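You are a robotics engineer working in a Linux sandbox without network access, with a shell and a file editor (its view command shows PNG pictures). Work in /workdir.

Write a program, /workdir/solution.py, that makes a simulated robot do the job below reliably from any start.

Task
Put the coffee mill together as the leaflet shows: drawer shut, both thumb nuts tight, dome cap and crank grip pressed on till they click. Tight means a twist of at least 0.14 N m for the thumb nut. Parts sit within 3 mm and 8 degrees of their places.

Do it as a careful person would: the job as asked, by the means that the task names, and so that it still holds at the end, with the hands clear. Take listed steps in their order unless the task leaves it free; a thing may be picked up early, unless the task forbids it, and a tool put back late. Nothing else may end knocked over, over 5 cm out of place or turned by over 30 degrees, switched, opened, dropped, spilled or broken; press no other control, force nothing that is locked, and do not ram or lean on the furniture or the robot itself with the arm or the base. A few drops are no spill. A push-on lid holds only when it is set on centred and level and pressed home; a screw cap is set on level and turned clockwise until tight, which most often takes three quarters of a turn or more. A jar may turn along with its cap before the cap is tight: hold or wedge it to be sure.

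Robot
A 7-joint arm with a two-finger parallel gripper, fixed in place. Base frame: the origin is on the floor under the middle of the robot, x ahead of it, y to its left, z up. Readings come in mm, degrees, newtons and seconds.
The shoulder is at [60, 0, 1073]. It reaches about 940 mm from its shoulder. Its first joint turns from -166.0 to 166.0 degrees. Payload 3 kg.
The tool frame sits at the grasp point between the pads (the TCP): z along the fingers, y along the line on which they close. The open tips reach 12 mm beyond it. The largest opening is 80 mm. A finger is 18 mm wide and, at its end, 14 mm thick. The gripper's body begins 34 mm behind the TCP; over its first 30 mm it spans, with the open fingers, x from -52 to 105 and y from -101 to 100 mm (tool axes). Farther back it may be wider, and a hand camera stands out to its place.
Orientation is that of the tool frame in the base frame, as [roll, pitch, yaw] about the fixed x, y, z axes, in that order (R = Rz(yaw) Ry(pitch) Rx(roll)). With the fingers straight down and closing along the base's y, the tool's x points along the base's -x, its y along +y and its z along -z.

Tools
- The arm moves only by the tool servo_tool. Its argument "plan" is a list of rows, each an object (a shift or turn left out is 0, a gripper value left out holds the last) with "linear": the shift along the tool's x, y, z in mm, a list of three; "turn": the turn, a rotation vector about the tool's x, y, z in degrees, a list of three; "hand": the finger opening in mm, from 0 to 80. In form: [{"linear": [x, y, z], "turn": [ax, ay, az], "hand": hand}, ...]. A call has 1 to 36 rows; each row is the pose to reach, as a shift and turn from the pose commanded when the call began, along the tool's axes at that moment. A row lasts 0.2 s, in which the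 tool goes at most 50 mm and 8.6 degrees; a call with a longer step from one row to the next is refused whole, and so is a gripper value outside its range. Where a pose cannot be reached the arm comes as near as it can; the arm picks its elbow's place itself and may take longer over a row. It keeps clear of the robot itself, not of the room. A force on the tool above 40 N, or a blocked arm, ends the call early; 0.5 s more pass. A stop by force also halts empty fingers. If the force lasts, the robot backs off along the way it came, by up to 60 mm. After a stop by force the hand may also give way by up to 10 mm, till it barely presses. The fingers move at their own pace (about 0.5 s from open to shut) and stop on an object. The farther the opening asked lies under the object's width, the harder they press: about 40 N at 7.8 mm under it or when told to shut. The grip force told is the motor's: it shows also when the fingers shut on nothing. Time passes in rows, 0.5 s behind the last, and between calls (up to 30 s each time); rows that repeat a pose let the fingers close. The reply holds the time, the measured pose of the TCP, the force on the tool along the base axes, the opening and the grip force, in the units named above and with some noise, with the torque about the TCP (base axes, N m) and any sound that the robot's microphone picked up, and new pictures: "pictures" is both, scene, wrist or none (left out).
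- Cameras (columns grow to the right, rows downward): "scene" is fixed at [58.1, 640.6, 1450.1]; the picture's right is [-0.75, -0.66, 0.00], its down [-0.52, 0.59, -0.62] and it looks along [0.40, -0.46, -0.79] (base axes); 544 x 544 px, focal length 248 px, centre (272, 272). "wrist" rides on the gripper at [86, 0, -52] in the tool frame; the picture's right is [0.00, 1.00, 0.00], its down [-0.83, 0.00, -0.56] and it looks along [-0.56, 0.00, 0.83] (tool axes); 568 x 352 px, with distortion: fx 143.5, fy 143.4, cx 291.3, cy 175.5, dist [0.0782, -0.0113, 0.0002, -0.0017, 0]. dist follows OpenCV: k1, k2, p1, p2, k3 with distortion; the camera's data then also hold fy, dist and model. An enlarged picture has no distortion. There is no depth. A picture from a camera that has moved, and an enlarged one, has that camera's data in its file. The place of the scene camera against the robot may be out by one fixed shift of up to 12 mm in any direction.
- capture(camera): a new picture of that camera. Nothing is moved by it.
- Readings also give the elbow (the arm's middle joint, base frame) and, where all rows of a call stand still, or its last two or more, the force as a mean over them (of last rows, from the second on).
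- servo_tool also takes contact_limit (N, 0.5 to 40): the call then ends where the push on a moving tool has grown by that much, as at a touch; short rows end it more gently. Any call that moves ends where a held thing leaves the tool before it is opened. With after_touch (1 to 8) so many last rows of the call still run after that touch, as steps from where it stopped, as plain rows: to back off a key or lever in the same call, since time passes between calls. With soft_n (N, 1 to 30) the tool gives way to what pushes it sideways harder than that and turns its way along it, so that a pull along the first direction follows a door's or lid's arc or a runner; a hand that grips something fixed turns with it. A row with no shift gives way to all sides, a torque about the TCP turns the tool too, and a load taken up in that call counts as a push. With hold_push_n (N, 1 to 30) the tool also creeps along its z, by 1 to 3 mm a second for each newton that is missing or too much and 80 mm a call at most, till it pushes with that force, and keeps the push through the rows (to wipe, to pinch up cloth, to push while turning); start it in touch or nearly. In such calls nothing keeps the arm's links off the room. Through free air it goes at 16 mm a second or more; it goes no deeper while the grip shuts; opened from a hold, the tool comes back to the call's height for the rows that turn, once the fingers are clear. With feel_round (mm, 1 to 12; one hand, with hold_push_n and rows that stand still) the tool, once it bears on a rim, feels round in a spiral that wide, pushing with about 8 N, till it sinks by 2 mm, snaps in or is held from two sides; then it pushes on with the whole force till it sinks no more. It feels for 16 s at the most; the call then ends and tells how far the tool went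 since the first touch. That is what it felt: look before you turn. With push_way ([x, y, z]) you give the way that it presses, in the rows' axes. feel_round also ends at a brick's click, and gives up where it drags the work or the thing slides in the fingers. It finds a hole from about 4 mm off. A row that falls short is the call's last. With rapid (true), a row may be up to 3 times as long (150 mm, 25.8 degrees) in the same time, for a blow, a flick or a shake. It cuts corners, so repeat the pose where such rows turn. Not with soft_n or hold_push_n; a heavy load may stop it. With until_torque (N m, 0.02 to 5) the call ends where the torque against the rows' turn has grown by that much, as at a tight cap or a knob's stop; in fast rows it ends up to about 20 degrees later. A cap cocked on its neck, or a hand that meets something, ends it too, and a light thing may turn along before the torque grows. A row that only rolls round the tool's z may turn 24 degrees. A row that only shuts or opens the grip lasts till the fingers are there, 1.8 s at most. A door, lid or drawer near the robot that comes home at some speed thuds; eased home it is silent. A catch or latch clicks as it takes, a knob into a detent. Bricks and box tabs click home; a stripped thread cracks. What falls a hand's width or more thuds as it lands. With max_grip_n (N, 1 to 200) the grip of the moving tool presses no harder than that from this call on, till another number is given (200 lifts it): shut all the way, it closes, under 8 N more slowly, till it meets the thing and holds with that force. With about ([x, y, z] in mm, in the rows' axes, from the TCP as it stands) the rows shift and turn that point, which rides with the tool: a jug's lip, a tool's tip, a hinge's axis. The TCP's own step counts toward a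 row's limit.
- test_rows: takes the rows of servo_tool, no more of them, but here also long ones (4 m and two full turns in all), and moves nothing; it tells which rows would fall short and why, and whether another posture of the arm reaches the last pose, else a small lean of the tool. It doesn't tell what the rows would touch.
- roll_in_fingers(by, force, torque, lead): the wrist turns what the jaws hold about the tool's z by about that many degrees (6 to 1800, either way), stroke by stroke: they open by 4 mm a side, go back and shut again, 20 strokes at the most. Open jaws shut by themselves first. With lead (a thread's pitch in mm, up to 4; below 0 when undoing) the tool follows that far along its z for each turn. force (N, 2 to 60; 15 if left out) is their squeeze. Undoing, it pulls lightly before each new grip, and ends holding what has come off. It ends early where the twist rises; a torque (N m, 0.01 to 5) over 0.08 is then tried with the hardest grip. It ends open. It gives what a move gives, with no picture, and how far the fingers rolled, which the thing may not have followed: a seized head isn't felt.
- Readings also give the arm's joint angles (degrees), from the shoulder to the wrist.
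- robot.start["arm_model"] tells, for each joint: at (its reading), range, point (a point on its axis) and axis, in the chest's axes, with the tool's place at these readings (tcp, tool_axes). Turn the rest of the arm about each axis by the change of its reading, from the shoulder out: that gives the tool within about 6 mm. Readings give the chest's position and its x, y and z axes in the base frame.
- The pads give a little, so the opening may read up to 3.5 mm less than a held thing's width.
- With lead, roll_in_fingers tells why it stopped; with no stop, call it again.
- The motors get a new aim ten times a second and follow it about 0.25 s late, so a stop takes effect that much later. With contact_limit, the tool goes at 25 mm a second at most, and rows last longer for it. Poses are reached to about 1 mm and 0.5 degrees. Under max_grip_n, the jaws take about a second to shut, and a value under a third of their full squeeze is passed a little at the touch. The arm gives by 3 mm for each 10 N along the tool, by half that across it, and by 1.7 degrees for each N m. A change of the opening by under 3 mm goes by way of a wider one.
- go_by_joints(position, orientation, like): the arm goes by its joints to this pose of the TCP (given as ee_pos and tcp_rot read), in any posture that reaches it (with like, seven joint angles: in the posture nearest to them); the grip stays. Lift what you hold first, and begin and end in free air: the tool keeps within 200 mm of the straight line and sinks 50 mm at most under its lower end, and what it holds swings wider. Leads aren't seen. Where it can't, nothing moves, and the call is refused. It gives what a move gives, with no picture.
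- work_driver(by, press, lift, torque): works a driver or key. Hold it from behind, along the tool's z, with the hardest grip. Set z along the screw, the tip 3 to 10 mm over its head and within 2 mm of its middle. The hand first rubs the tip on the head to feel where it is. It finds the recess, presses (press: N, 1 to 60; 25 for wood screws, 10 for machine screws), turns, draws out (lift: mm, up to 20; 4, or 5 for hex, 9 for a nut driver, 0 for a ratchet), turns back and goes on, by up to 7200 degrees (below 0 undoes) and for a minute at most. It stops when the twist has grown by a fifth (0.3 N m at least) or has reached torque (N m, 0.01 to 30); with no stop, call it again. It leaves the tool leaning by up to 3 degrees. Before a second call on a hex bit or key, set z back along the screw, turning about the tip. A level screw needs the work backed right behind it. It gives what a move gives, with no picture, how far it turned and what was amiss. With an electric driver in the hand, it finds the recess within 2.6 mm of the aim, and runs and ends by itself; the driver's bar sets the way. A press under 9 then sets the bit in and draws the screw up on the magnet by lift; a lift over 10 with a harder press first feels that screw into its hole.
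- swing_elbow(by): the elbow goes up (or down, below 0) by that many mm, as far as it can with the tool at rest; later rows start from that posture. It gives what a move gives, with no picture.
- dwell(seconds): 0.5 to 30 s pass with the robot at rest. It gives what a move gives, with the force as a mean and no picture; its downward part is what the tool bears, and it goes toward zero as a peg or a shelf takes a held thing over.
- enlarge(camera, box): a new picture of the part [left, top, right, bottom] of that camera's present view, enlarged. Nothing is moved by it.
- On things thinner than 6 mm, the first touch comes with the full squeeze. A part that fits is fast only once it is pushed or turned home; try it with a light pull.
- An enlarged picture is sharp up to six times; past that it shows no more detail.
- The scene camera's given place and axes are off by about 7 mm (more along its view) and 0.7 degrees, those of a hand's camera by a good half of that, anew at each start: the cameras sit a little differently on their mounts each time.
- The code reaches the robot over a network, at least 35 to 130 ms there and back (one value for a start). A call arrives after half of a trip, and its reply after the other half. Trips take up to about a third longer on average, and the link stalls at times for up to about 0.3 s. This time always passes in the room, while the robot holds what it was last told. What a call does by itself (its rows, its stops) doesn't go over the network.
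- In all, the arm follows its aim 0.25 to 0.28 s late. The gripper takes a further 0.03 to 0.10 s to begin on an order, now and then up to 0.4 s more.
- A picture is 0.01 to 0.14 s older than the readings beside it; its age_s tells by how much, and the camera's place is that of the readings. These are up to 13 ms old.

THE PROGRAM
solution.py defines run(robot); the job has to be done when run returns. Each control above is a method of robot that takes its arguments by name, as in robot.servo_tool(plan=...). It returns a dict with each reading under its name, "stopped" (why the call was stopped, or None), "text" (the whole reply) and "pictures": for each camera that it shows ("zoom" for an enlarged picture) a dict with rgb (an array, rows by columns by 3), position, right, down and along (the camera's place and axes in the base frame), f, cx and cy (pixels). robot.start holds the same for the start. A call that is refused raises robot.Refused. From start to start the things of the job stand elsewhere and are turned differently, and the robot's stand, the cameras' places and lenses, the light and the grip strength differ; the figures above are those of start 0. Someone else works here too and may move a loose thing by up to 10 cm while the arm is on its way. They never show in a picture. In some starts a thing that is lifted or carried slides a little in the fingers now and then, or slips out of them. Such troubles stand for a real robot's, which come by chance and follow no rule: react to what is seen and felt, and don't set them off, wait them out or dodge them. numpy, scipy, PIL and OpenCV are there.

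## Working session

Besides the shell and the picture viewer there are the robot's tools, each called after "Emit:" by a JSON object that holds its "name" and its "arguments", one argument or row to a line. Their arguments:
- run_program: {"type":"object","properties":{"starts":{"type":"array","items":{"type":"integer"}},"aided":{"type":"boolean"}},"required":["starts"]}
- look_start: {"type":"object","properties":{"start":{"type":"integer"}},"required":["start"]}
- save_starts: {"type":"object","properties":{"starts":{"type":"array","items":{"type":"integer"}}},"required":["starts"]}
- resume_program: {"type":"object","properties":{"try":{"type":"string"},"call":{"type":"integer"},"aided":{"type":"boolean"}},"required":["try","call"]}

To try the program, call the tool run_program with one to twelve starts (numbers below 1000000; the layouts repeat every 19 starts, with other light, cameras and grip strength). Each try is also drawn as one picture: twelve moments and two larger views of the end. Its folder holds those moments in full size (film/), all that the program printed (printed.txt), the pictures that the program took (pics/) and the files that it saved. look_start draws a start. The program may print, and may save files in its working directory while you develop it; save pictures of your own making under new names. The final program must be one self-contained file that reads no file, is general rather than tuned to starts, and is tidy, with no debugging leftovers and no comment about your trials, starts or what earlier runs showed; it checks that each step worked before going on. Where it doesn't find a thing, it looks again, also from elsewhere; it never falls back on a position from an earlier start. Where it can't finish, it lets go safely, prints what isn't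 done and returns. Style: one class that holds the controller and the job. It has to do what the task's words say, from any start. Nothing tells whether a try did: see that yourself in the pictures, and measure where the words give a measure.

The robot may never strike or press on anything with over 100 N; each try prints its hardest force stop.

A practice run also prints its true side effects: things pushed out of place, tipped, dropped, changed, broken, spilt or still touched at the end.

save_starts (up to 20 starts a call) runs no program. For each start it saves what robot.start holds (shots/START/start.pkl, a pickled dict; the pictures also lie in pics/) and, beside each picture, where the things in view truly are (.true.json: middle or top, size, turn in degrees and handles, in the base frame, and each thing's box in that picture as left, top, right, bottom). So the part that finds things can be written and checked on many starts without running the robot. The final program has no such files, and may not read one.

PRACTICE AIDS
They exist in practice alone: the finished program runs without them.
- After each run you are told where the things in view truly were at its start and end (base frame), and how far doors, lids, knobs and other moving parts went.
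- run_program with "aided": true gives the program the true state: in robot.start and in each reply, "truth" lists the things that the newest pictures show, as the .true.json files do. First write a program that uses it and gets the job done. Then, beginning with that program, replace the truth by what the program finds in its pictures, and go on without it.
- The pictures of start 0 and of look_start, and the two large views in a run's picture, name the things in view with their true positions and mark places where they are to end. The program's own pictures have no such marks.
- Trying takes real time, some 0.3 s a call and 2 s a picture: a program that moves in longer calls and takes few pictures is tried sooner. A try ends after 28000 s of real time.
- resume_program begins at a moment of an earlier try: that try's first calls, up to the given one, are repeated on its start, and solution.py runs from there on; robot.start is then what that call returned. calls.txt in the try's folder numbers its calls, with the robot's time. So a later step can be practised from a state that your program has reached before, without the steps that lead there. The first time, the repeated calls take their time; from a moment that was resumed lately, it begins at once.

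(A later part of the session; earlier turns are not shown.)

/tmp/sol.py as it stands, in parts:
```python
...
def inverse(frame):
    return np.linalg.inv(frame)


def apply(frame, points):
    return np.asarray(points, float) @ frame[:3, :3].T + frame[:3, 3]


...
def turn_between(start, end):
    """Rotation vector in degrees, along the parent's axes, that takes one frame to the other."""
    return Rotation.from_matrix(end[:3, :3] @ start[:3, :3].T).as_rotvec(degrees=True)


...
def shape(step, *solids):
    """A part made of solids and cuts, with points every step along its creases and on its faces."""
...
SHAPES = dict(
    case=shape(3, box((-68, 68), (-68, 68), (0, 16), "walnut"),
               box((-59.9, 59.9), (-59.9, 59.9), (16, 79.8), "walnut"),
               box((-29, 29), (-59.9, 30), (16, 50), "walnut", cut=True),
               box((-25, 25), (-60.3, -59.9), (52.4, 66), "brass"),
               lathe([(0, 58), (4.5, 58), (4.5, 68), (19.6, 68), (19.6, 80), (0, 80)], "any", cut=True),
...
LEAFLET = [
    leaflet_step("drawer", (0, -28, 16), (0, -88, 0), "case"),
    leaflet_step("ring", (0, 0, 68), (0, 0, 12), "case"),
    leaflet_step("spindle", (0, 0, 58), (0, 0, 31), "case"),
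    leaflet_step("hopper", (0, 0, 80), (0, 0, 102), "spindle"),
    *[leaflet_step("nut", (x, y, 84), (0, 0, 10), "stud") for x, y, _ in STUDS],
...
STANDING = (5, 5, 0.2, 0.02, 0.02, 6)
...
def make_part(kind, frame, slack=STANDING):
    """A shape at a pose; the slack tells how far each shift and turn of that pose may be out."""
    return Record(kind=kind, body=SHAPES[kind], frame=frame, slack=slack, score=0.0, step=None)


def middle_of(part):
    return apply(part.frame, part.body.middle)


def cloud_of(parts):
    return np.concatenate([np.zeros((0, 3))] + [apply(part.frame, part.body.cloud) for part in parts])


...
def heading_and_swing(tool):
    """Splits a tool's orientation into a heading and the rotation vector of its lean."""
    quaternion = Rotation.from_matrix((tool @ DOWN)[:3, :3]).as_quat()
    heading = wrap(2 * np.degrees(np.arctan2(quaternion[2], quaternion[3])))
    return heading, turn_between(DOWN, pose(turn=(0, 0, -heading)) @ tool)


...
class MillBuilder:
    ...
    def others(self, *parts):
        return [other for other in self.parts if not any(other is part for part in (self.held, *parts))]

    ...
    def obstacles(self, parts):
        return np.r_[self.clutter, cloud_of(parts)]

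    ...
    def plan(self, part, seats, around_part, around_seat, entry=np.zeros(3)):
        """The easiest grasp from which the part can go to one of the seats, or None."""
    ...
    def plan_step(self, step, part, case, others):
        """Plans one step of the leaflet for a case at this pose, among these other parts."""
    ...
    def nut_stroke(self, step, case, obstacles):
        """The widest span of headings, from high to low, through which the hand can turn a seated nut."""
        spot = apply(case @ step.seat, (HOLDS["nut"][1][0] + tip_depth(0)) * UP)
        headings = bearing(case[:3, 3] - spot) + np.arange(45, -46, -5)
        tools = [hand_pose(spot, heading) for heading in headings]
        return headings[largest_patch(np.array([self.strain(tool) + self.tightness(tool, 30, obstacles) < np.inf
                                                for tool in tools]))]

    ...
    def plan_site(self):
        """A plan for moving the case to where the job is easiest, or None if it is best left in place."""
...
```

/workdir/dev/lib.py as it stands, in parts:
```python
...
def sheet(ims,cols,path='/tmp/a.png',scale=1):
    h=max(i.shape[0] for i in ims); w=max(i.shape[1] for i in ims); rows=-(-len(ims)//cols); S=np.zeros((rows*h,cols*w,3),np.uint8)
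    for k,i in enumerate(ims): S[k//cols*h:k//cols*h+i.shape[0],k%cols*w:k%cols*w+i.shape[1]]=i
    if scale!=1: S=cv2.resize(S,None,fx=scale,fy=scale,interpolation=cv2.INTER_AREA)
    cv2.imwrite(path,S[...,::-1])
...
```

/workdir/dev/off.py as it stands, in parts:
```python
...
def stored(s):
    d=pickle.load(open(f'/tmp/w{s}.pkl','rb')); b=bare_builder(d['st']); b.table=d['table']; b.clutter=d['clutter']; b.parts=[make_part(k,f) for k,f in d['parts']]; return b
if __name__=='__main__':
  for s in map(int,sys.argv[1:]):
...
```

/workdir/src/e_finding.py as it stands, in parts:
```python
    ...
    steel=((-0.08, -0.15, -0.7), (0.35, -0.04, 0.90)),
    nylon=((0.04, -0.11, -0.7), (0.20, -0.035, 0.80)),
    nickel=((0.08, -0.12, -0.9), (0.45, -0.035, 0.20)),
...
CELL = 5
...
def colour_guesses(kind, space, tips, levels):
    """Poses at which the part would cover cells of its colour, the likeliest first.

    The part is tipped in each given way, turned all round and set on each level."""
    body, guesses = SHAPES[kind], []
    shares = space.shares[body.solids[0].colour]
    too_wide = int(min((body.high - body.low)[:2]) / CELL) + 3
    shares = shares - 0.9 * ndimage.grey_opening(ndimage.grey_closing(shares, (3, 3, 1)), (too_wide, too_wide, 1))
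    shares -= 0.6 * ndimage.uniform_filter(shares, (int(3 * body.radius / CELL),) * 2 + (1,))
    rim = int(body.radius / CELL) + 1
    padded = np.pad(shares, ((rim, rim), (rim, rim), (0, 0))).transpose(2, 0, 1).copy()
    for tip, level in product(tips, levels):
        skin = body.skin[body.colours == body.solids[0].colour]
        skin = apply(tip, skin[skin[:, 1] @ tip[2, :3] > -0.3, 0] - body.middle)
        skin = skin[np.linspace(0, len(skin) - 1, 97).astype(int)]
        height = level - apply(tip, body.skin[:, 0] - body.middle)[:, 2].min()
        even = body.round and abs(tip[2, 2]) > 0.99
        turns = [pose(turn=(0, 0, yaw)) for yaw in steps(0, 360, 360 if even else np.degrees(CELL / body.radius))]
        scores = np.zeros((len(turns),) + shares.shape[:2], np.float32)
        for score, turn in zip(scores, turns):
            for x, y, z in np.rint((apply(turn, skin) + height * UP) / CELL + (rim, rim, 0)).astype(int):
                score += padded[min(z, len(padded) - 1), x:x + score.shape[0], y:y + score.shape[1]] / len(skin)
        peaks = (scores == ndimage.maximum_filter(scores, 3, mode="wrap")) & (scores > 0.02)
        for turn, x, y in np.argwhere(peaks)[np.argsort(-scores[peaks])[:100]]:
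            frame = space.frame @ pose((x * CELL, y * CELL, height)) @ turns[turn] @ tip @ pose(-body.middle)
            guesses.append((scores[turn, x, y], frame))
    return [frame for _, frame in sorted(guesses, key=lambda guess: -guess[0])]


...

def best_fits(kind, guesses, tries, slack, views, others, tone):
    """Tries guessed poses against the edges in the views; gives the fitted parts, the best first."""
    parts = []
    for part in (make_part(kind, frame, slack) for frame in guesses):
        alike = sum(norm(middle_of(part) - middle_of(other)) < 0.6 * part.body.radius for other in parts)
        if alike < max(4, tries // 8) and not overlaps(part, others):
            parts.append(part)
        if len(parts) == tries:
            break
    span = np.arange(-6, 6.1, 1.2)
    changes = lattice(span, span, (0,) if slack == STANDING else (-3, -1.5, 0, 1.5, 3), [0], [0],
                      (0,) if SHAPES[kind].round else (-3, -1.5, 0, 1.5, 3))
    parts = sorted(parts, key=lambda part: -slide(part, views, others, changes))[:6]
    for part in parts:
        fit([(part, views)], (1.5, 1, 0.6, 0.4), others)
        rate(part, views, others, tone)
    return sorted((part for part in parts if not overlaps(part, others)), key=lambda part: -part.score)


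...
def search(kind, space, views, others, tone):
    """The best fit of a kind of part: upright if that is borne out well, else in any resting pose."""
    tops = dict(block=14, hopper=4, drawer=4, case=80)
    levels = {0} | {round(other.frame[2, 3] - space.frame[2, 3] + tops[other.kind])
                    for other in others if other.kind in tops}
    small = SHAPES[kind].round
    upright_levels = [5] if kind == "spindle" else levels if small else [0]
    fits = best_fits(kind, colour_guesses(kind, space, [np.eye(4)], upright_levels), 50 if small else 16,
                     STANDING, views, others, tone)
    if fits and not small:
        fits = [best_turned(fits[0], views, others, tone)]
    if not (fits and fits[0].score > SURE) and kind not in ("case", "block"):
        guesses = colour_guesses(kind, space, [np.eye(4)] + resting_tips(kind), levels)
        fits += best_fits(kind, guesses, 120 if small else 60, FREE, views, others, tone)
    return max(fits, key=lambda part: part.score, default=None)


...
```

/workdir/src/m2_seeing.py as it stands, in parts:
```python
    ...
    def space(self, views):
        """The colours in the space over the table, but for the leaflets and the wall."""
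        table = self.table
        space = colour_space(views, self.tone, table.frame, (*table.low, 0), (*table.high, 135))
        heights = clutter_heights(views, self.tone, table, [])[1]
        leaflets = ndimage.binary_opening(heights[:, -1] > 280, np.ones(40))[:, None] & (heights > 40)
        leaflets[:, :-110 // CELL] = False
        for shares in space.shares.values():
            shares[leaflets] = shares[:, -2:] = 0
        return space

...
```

View /tmp/a.png

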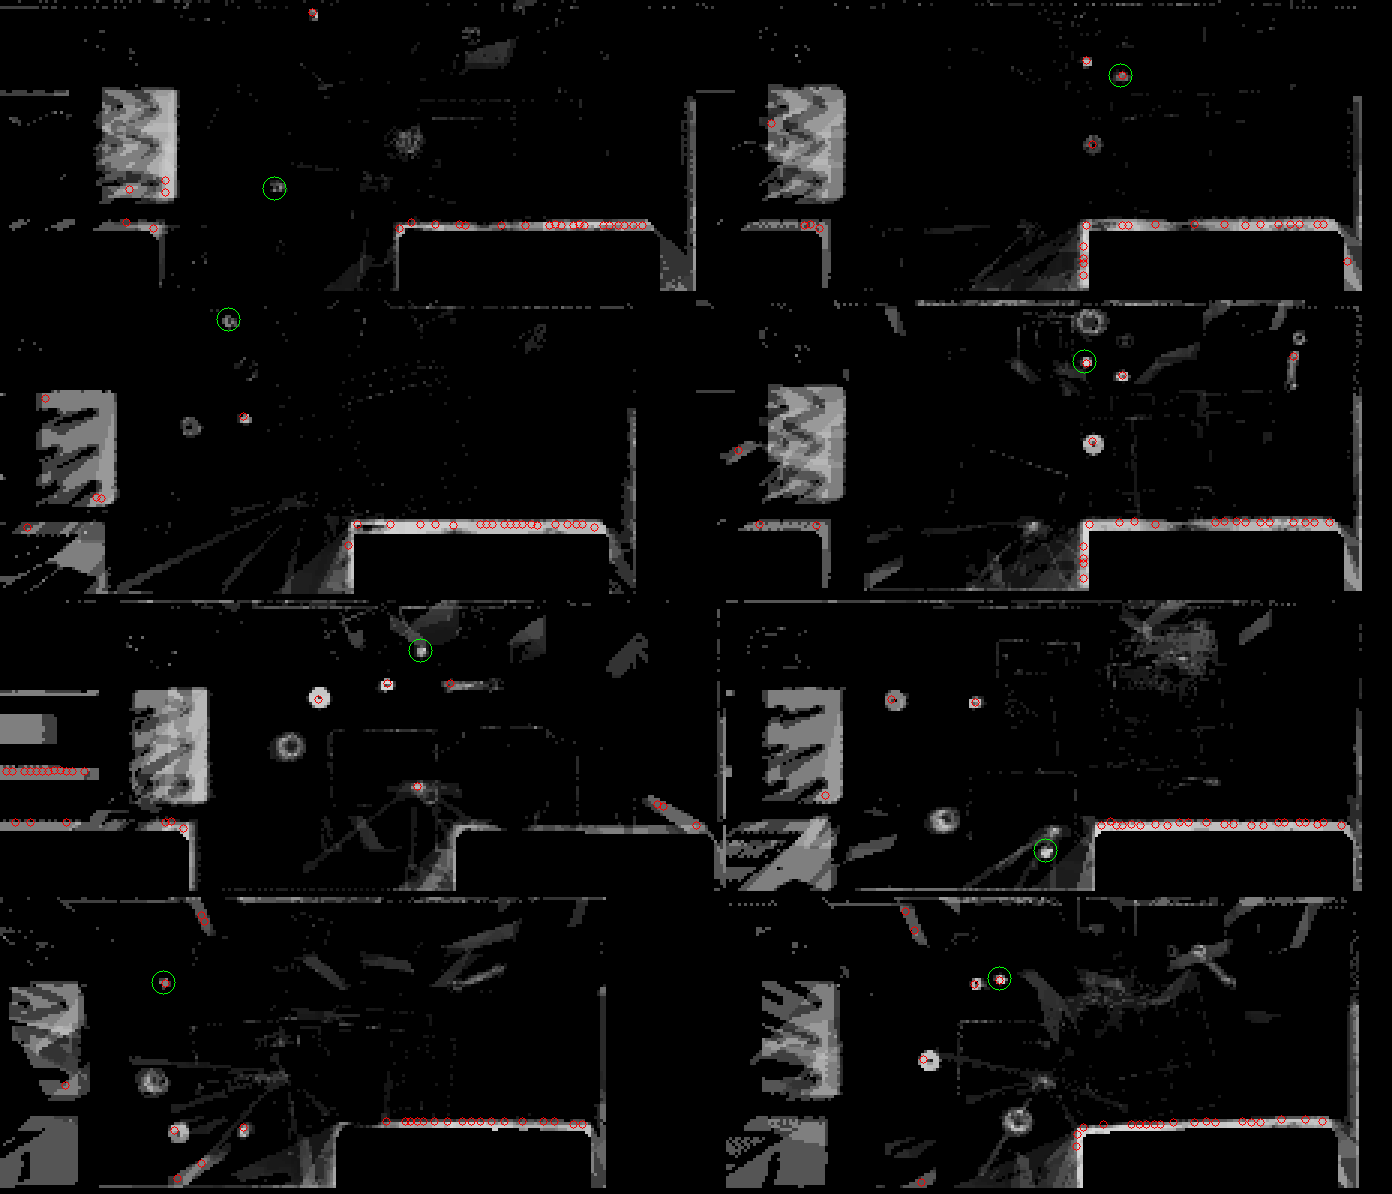

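```bash
cd /workdir && python3 - <<'E'
import re
p='src/e_finding.py'; s=open(p).read()
s=s.replace("""    shares = shares - 0.9 * ndimage.grey_opening(ndimage.grey_closing(shares, (3, 3, 1)), (too_wide, too_wide, 1))
""","""    too_long = int(2 * body.radius / CELL) + 6
    filled = ndimage.grey_closing(shares, (3, 3, 1))
    shares = shares - 0.9 * np.max([ndimage.grey_opening(filled, size)
                                    for size in ((too_wide, too_wide, 1), (too_long, 1, 1), (1, too_long, 1))], 0)
""")
s=s.replace("""    nylon=((0.04, -0.11, -0.7), (0.20, -0.035, 0.80)),""","""    nylon=((0.00, -0.12, -0.8), (0.32, -0.035, 0.90)),""")
s=s.replace("""def best_fits(kind, guesses, tries, slack, views, others, tone):
    \"\"\"Tries guessed poses against the edges in the views; gives the fitted parts, the best first.\"\"\"
""","""def borne(kind, guesses, floor, others):
    \"\"\"Those of the guessed poses at which the part is on the table or over another part.\"\"\"
    for frame in guesses:
        part = make_part(kind, frame)
        if cloud_of([part])[:, 2].min() < floor + 2 or any(
                (np.abs(apply(inverse(other.frame), middle_of(part)) - other.body.middle)
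                 < other.body.high - other.body.middle)[:2].all() for other in others):
            yield frame


def best_fits(kind, guesses, tries, slack, views, others, tone):
    \"\"\"Tries guessed poses against the edges in the views; gives the fitted parts, the best first.\"\"\"
""")
s=s.replace("""    tops = dict(block=14, hopper=4, drawer=4, case=80)
    levels = {0} | {round(other.frame[2, 3] - space.frame[2, 3] + tops[other.kind])
                    for other in others if other.kind in tops}
    small = SHAPES[kind].round
    upright_levels = [5] if kind == "spindle" else levels if small else [0]
    fits = best_fits(kind, colour_guesses(kind, space, [np.eye(4)], upright_levels), 50 if small else 16,
                     STANDING, views, others, tone)
""","""    tops, floor = dict(block=14, hopper=4, drawer=4, case=80), space.frame[2, 3]
    levels = {0} | {round(other.frame[2, 3] - floor + tops[other.kind]) for other in others if other.kind in tops}
    small = SHAPES[kind].round
    guesses = colour_guesses(kind, space, [np.eye(4)], [5] if kind == "spindle" else levels if small else [0])
    fits = best_fits(kind, borne(kind, guesses, floor, others), 50 if small else 16, STANDING, views, others, tone)
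""")
s=s.replace("""best_fits(kind, guesses, 120 if""","""best_fits(kind, borne(kind, guesses, floor, others), 120 if""")
open(p,'w').write(s)
p='src/m2_seeing.py'; s=open(p).read()
s=s.replace("""        leaflets = ndimage.binary_opening(heights[:, -1] > 280, np.ones(40))[:, None] & (heights > 40)
        leaflets[:, :-110 // CELL] = False
""","""        leaflets = ndimage.binary_opening(heights[:, -1] > 280, np.ones(40))[:, None] & (heights > 0)
        leaflets[:, :-130 // CELL] = False
""")
open(p,'w').write(s)
E
export OMP_NUM_THREADS=1 OPENBLAS_NUM_THREADS=1; python3 dev/off.py 0 1 2 3 4 5 6 7 8 9 > /tmp/o1 & python3 dev/off.py 10 11 12 13 14 15 16 17 18 > /tmp/o2; wait; cat /tmp/o1 /tmp/o2
```

```text
Still running in the background as job /tmp/bash_jobs.1000/03ebc75dacc8 (pid 2730).
```

```bash
cat /tmp/o1 /tmp/o2; cat /tmp/bash_jobs.1000/03ebc75dacc8/stderr; cd /workdir; cat > dev/pl.py <<'E'
import sys; sys.path.insert(0,'/workdir/dev')
from off import *
for s in map(int,sys.argv[1:]):
    b=stored(s); t0=time.time(); case=b.part('case'); plan=b.plan_site(); t1=time.time()
    site=plan.seat if plan else case.frame
    out=[f'{s} move {norm((site-case.frame)[:3,3]):.0f} turn {turn_between(case.frame,site)[2]:.0f} r {norm(site[:2,3]-b.shoulder[:2]):.0f} t {t1-t0:.0f} |']
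    mill,loose=[make_part('case',site)],b.others(case)
    for step in LEAFLET:
        part=next((p for p in loose if p.kind==step.kind),None); loose=[p for p in loose if p is not part]
        pl=part and b.plan_step(step,part,site,mill+loose)
        out.append(step.kind[:3]+(f' {pl.cost:.0f}/{norm(heading_and_swing(pl.place)[1]):.0f}' if pl else ' NONE'))
        if step.kind=='nut': out.append(f'[{5*len(b.nut_stroke(step,site,b.obstacles(mill+loose)))-5}]')
        mill.append(make_part(step.kind,site@step.seat))
    print(*out,flush=True)
E
export OMP_NUM_THREADS=1 OPENBLAS_NUM_THREADS=1; timeout 500 python3 dev/pl.py 0 1 2 3 4 5 6 7 8 9 > /tmp/p1 2>&1 & timeout 500 python3 dev/pl.py 10 11 12 13 14 15 16 17 18 > /tmp/p2 2>&1; wait; cat /tmp/p1 /tmp/p2
```

```text
0 740.5 cas .44 hop .69 blo .66 dra .58 cra .52 spi .52 gri .48 whe .59 rin .50 nut .65 nut .64 sle .65 cap .44  2 56
1 740.7 cas .46 hop .65 blo .67 dra .57 cra .55 spi .50 gri .57 whe .60 rin .54 nut .64 nut .62 sle .61 cap .38  2 50
2 740.7 cas .44 hop .63 blo .76 dra .53 cra .51 spi .51 gri .57 whe .56 rin .56 nut .59 nut .56 sle .60 cap .41  2 45
3 740.8 cas .43 hop .68 blo .70 dra .60 cra .53 spi .52 gri .56 whe .61 rin .62 nut .64 nut .64 sle .61 cap .47  1 59
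4 740.5 cas .47 hop .71 blo .76 dra .59 cra .52 spi .56 gri .56 whe .63 rin .62 nut .68 nut .63 sle .54 cap .49  2 63
5 740.6 cas .38 hop .63 blo .67 dra .56 cra .42 spi .48 gri .51 whe .60 rin .55 nut .59 nut .55 sle .58 cap .37  2 47
6 740.6 cas .41 hop .59 blo .68 dra .51 cra .53 spi .44 gri .47 whe .55 rin .56 nut .61 nut .57 sle .58 cap .43  2 59
7 741.4 cas .52 hop .74 blo .74 dra .59 cra .53 spi .53 gri .55 whe .67 rin .58 nut .63 nut .63 sle .66 cap .50  2 57
8 740.3 cas .51 hop .72 blo .71 dra .57 cra .58 spi .54 gri .57 whe .63 rin .55 nut .67 nut .63 sle .65 cap .51  2 62
9 740.1 cas .51 hop .68 blo .71 dra .52 cra .54 spi .54 gri .57 whe .64 rin .61 nut .67 nut .63 sle .60 cap .52  2 51
10 740.4 cas .53 hop .75 blo .78 dra .63 cra .61 spi .54 gri .53 whe .66 rin .63 nut .67 nut .66 sle .66 cap .51  17 69
11 740.8 cas .54 hop .70 blo .70 dra .57 cra .54 spi .59 gri .58 whe .62 rin .59 nut .64 nut .63 sle .60 cap .45  20 47
12 740.1 cas .49 hop .68 blo .68 dra .58 cra .52 spi .52 gri .47 whe .58 rin .62 nut .64 nut .62 sle .62 cap .42  19 68
13 740.1 cas .57 hop .72 blo .80 dra .58 cra .55 spi .60 gri .60 whe .55 rin .53 nut .66 nut .65 sle .65 cap .50  23 57
14 740.4 cas .50 hop .67 blo .67 dra .56 cra .55 spi .52 gri .54 whe .55 rin .58 nut .58 nut .54 sle .63 cap .43  19 74
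15 740.7 cas .45 hop .66 blo .68 dra .59 cra .52 spi .48 gri .59 whe .60 rin .53 nut .63 nut .59 sle .63 cap .37  19 66
16 740.2 cas .51 hop .71 blo .72 dra .61 cra .55 spi .52 gri .48 whe .61 rin .56 nut .66 nut .64 sle .55 cap .44  18 52
17 740.3 cas .50 hop .72 blo .70 dra .60 cra .55 spi .45 gri .61 whe .61 rin .58 nut .67 nut .63 sle .57 cap .42  21 49
18 740.8 cas .54 hop .73 blo .69 dra .56 cra .59 spi .55 gri .62 whe .62 rin .58 nut .70 nut .68 sle .63 cap .45  24 70
0 move 20 turn 50 r 637 t 135 | dra 3/0 rin 6/30 spi 3/0 hop 12/42 nut 2/0 [90] nut 2/0 [70] sle 4/0 whe 3/6 cra 7/18 cap 2/0 gri 5/6
1 move 20 turn -60 r 585 t 91 | dra 4/0 rin 2/0 spi 3/0 hop 13/42 nut 3/0 [90] nut 3/0 [60] sle 4/0 whe 2/0 cra 5/0 cap 4/12 gri 4/0
2 move 72 turn 90 r 635 t 87 | dra 4/0 rin 1/0 spi 3/0 hop 12/42 nut 2/0 [35] nut 3/0 [90] sle 4/0 whe 1/0 cra 2/0 cap 3/0 gri 3/0
10 move 85 turn -20 r 508 t 189 | dra 5/6 rin 14/30 spi 3/0 hop 13/42 nut 3/0 [90] nut 3/0 [90] sle 4/0 whe 5/6 cra 8/18 cap 3/0 gri 3/0
11 move 0 turn 0 r 508 t 79 | dra 8/24 rin 3/0 spi 3/0 hop 14/42 nut 3/0 [90] nut 3/0 [70] sle 4/0 whe 2/0 cra 4/0 cap 2/0 gri 2/0
12 move 0 turn 0 r 598 t 4 | dra NONE rin 1/0 spi 3/0 hop 15/42 nut 3/0 [90] nut 2/0 [-5] sle 4/0 whe 1/0 cra 4/0 cap 2/0 gri 3/6
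13 move 0 turn 0 r 643 t 3 | dra NONE rin 2/6 spi 3/0 hop 12/42 nut 2/0 [90] nut 9/6 [-5] sle 5/12 whe 7/18 cra 4/0 cap 2/0 gri 2/0
```

```bash
cd /workdir; cat > dev/maps.py <<'E'
import sys; sys.path.insert(0,'/workdir/dev')
from off import *
def tablemap(b,extra=(),k=.42,label=''):
    im=np.full((int(520*k),int(1150*k),3),255,np.uint8); back=inverse(b.table.frame)
    def put(P,c):
        q=apply(back,P); u=np.c_[(q[:,0]+620)*k,(b.table.high[1]+10-q[:,1])*k].astype(int); ok=(u>=0).all(1)&(u<im.shape[1::-1]).all(1); im[u[ok,1],u[ok,0]]=c
    put(b.clutter,(150,150,150))
    for p in b.parts: put(apply(p.frame,p.body.creases[:,0]),(0,0,0) if p.kind!='case' else (200,0,0))
    for p in extra: put(apply(p.frame,p.body.creases[:,0]),(0,0,255))
    cv2.rectangle(im,(0,0),(im.shape[1]-1,im.shape[0]-1),(0,150,0)); cv2.putText(im,label,(5,im.shape[0]-8),0,.5,(0,0,0)); return im
if __name__=='__main__': sheet([tablemap(stored(s),label=str(s)) for s in range(19)],3)
E
export OMP_NUM_THREADS=1 OPENBLAS_NUM_THREADS=1; python3 dev/maps.py & python3 -m cProfile -s cumtime dev/pl.py 1 | head -40; wait
```

```text
1 move 20 turn -60 r 585 t 87 | dra 4/0 rin 2/0 spi 3/0 hop 13/42 nut 3/0 [90] nut 3/0 [60] sle 4/0 whe 2/0 cra 5/0 cap 4/12 gri 4/0
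         38074954 function calls (37992306 primitive calls) in 118.900 seconds

   Ordered by: cumulative time

   ncalls  tottime  percall  cumtime  percall filename:lineno(function)
    398/1    0.010    0.000  118.903  118.903 {built-in method builtins.exec}
        1    0.001    0.001  118.903  118.903 pl.py:1(<module>)
       51    0.391    0.008  115.233    2.259 sol.py:1157(plan)
       47    0.002    0.000  114.167    2.429 sol.py:1176(plan_step)
        1    0.001    0.001   87.424   87.424 sol.py:1235(plan_site)
        6    0.005    0.001   85.152   14.192 sol.py:1196(site_cost)
    12392    0.219    0.000   57.556    0.005 sol.py:1119(tightness)
    12501    7.875    0.001   57.354    0.005 sol.py:1106(gaps)
29141/19117    0.048    0.000   54.182    0.003 {built-in method builtins.min}
    15036    0.055    0.000   54.141    0.004 sol.py:1164(<genexpr>)
   167623    6.580    0.000   42.237    0.000 sol.py:732(heading_and_swing)
    25621   10.409    0.000   41.402    0.002 sol.py:756(box_distances)
    52506    0.932    0.000   36.756    0.001 sol.py:1096(strain)
  1653220   33.226    0.000   33.226    0.000 {method 'reduce' of 'numpy.ufunc' objects}
   115106    0.468    0.000   29.585    0.000 sol.py:853(wrist_twist)
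   167696    5.320    0.000   18.446    0.000 sol.py:42(turn_between)
157722/101214    0.173    0.000   18.258    0.000 {built-in method builtins.sorted}
    38172    0.082    0.000   18.175    0.000 {method 'max' of 'numpy.ndarray' objects}
    18887    0.047    0.000   18.134    0.001 sol.py:1161(<genexpr>)
    38172    0.034    0.000   18.093    0.000 _methods.py:41(_amax)
   335319    8.169    0.000   16.972    0.000 numeric.py:2373(isclose)
   253138    4.245    0.000   13.178    0.000 _linalg.py:2623(norm)
  1341284    2.591    0.000    7.208    0.000 fromnumeric.py:89(_wrapreduction_any_all)
  1005965    1.069    0.000    6.752    0.000 fromnumeric.py:2589(all)
   336217    4.028    0.000    5.637    0.000 sol.py:19(pose)
    18887    0.521    0.000    4.633    0.000 sol.py:767(grasps)
    52543    1.420    0.000    4.502    0.000 numeric.py:1556(cross)
       57    0.004    0.000    3.863    0.068 __init__.py:1(<module>)
   335319    1.733    0.000    3.712    0.000 _linalg.py:2380(det)
   685597    0.387    0.000    3.657    0.000 _methods.py:66(_all)
   115170    2.966    0.000    3.097    0.000 sol.py:31(apply)
   157661    0.790    0.000    2.788    0.000 numeric.py:1482(moveaxis)
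   671843    1.943    0.000    2.650    0.000 _twodim_base_impl.py:176(eye)
   670638    1.081    0.000    2.635    0.000 {method 'all' of 'numpy.generic' objects}
```

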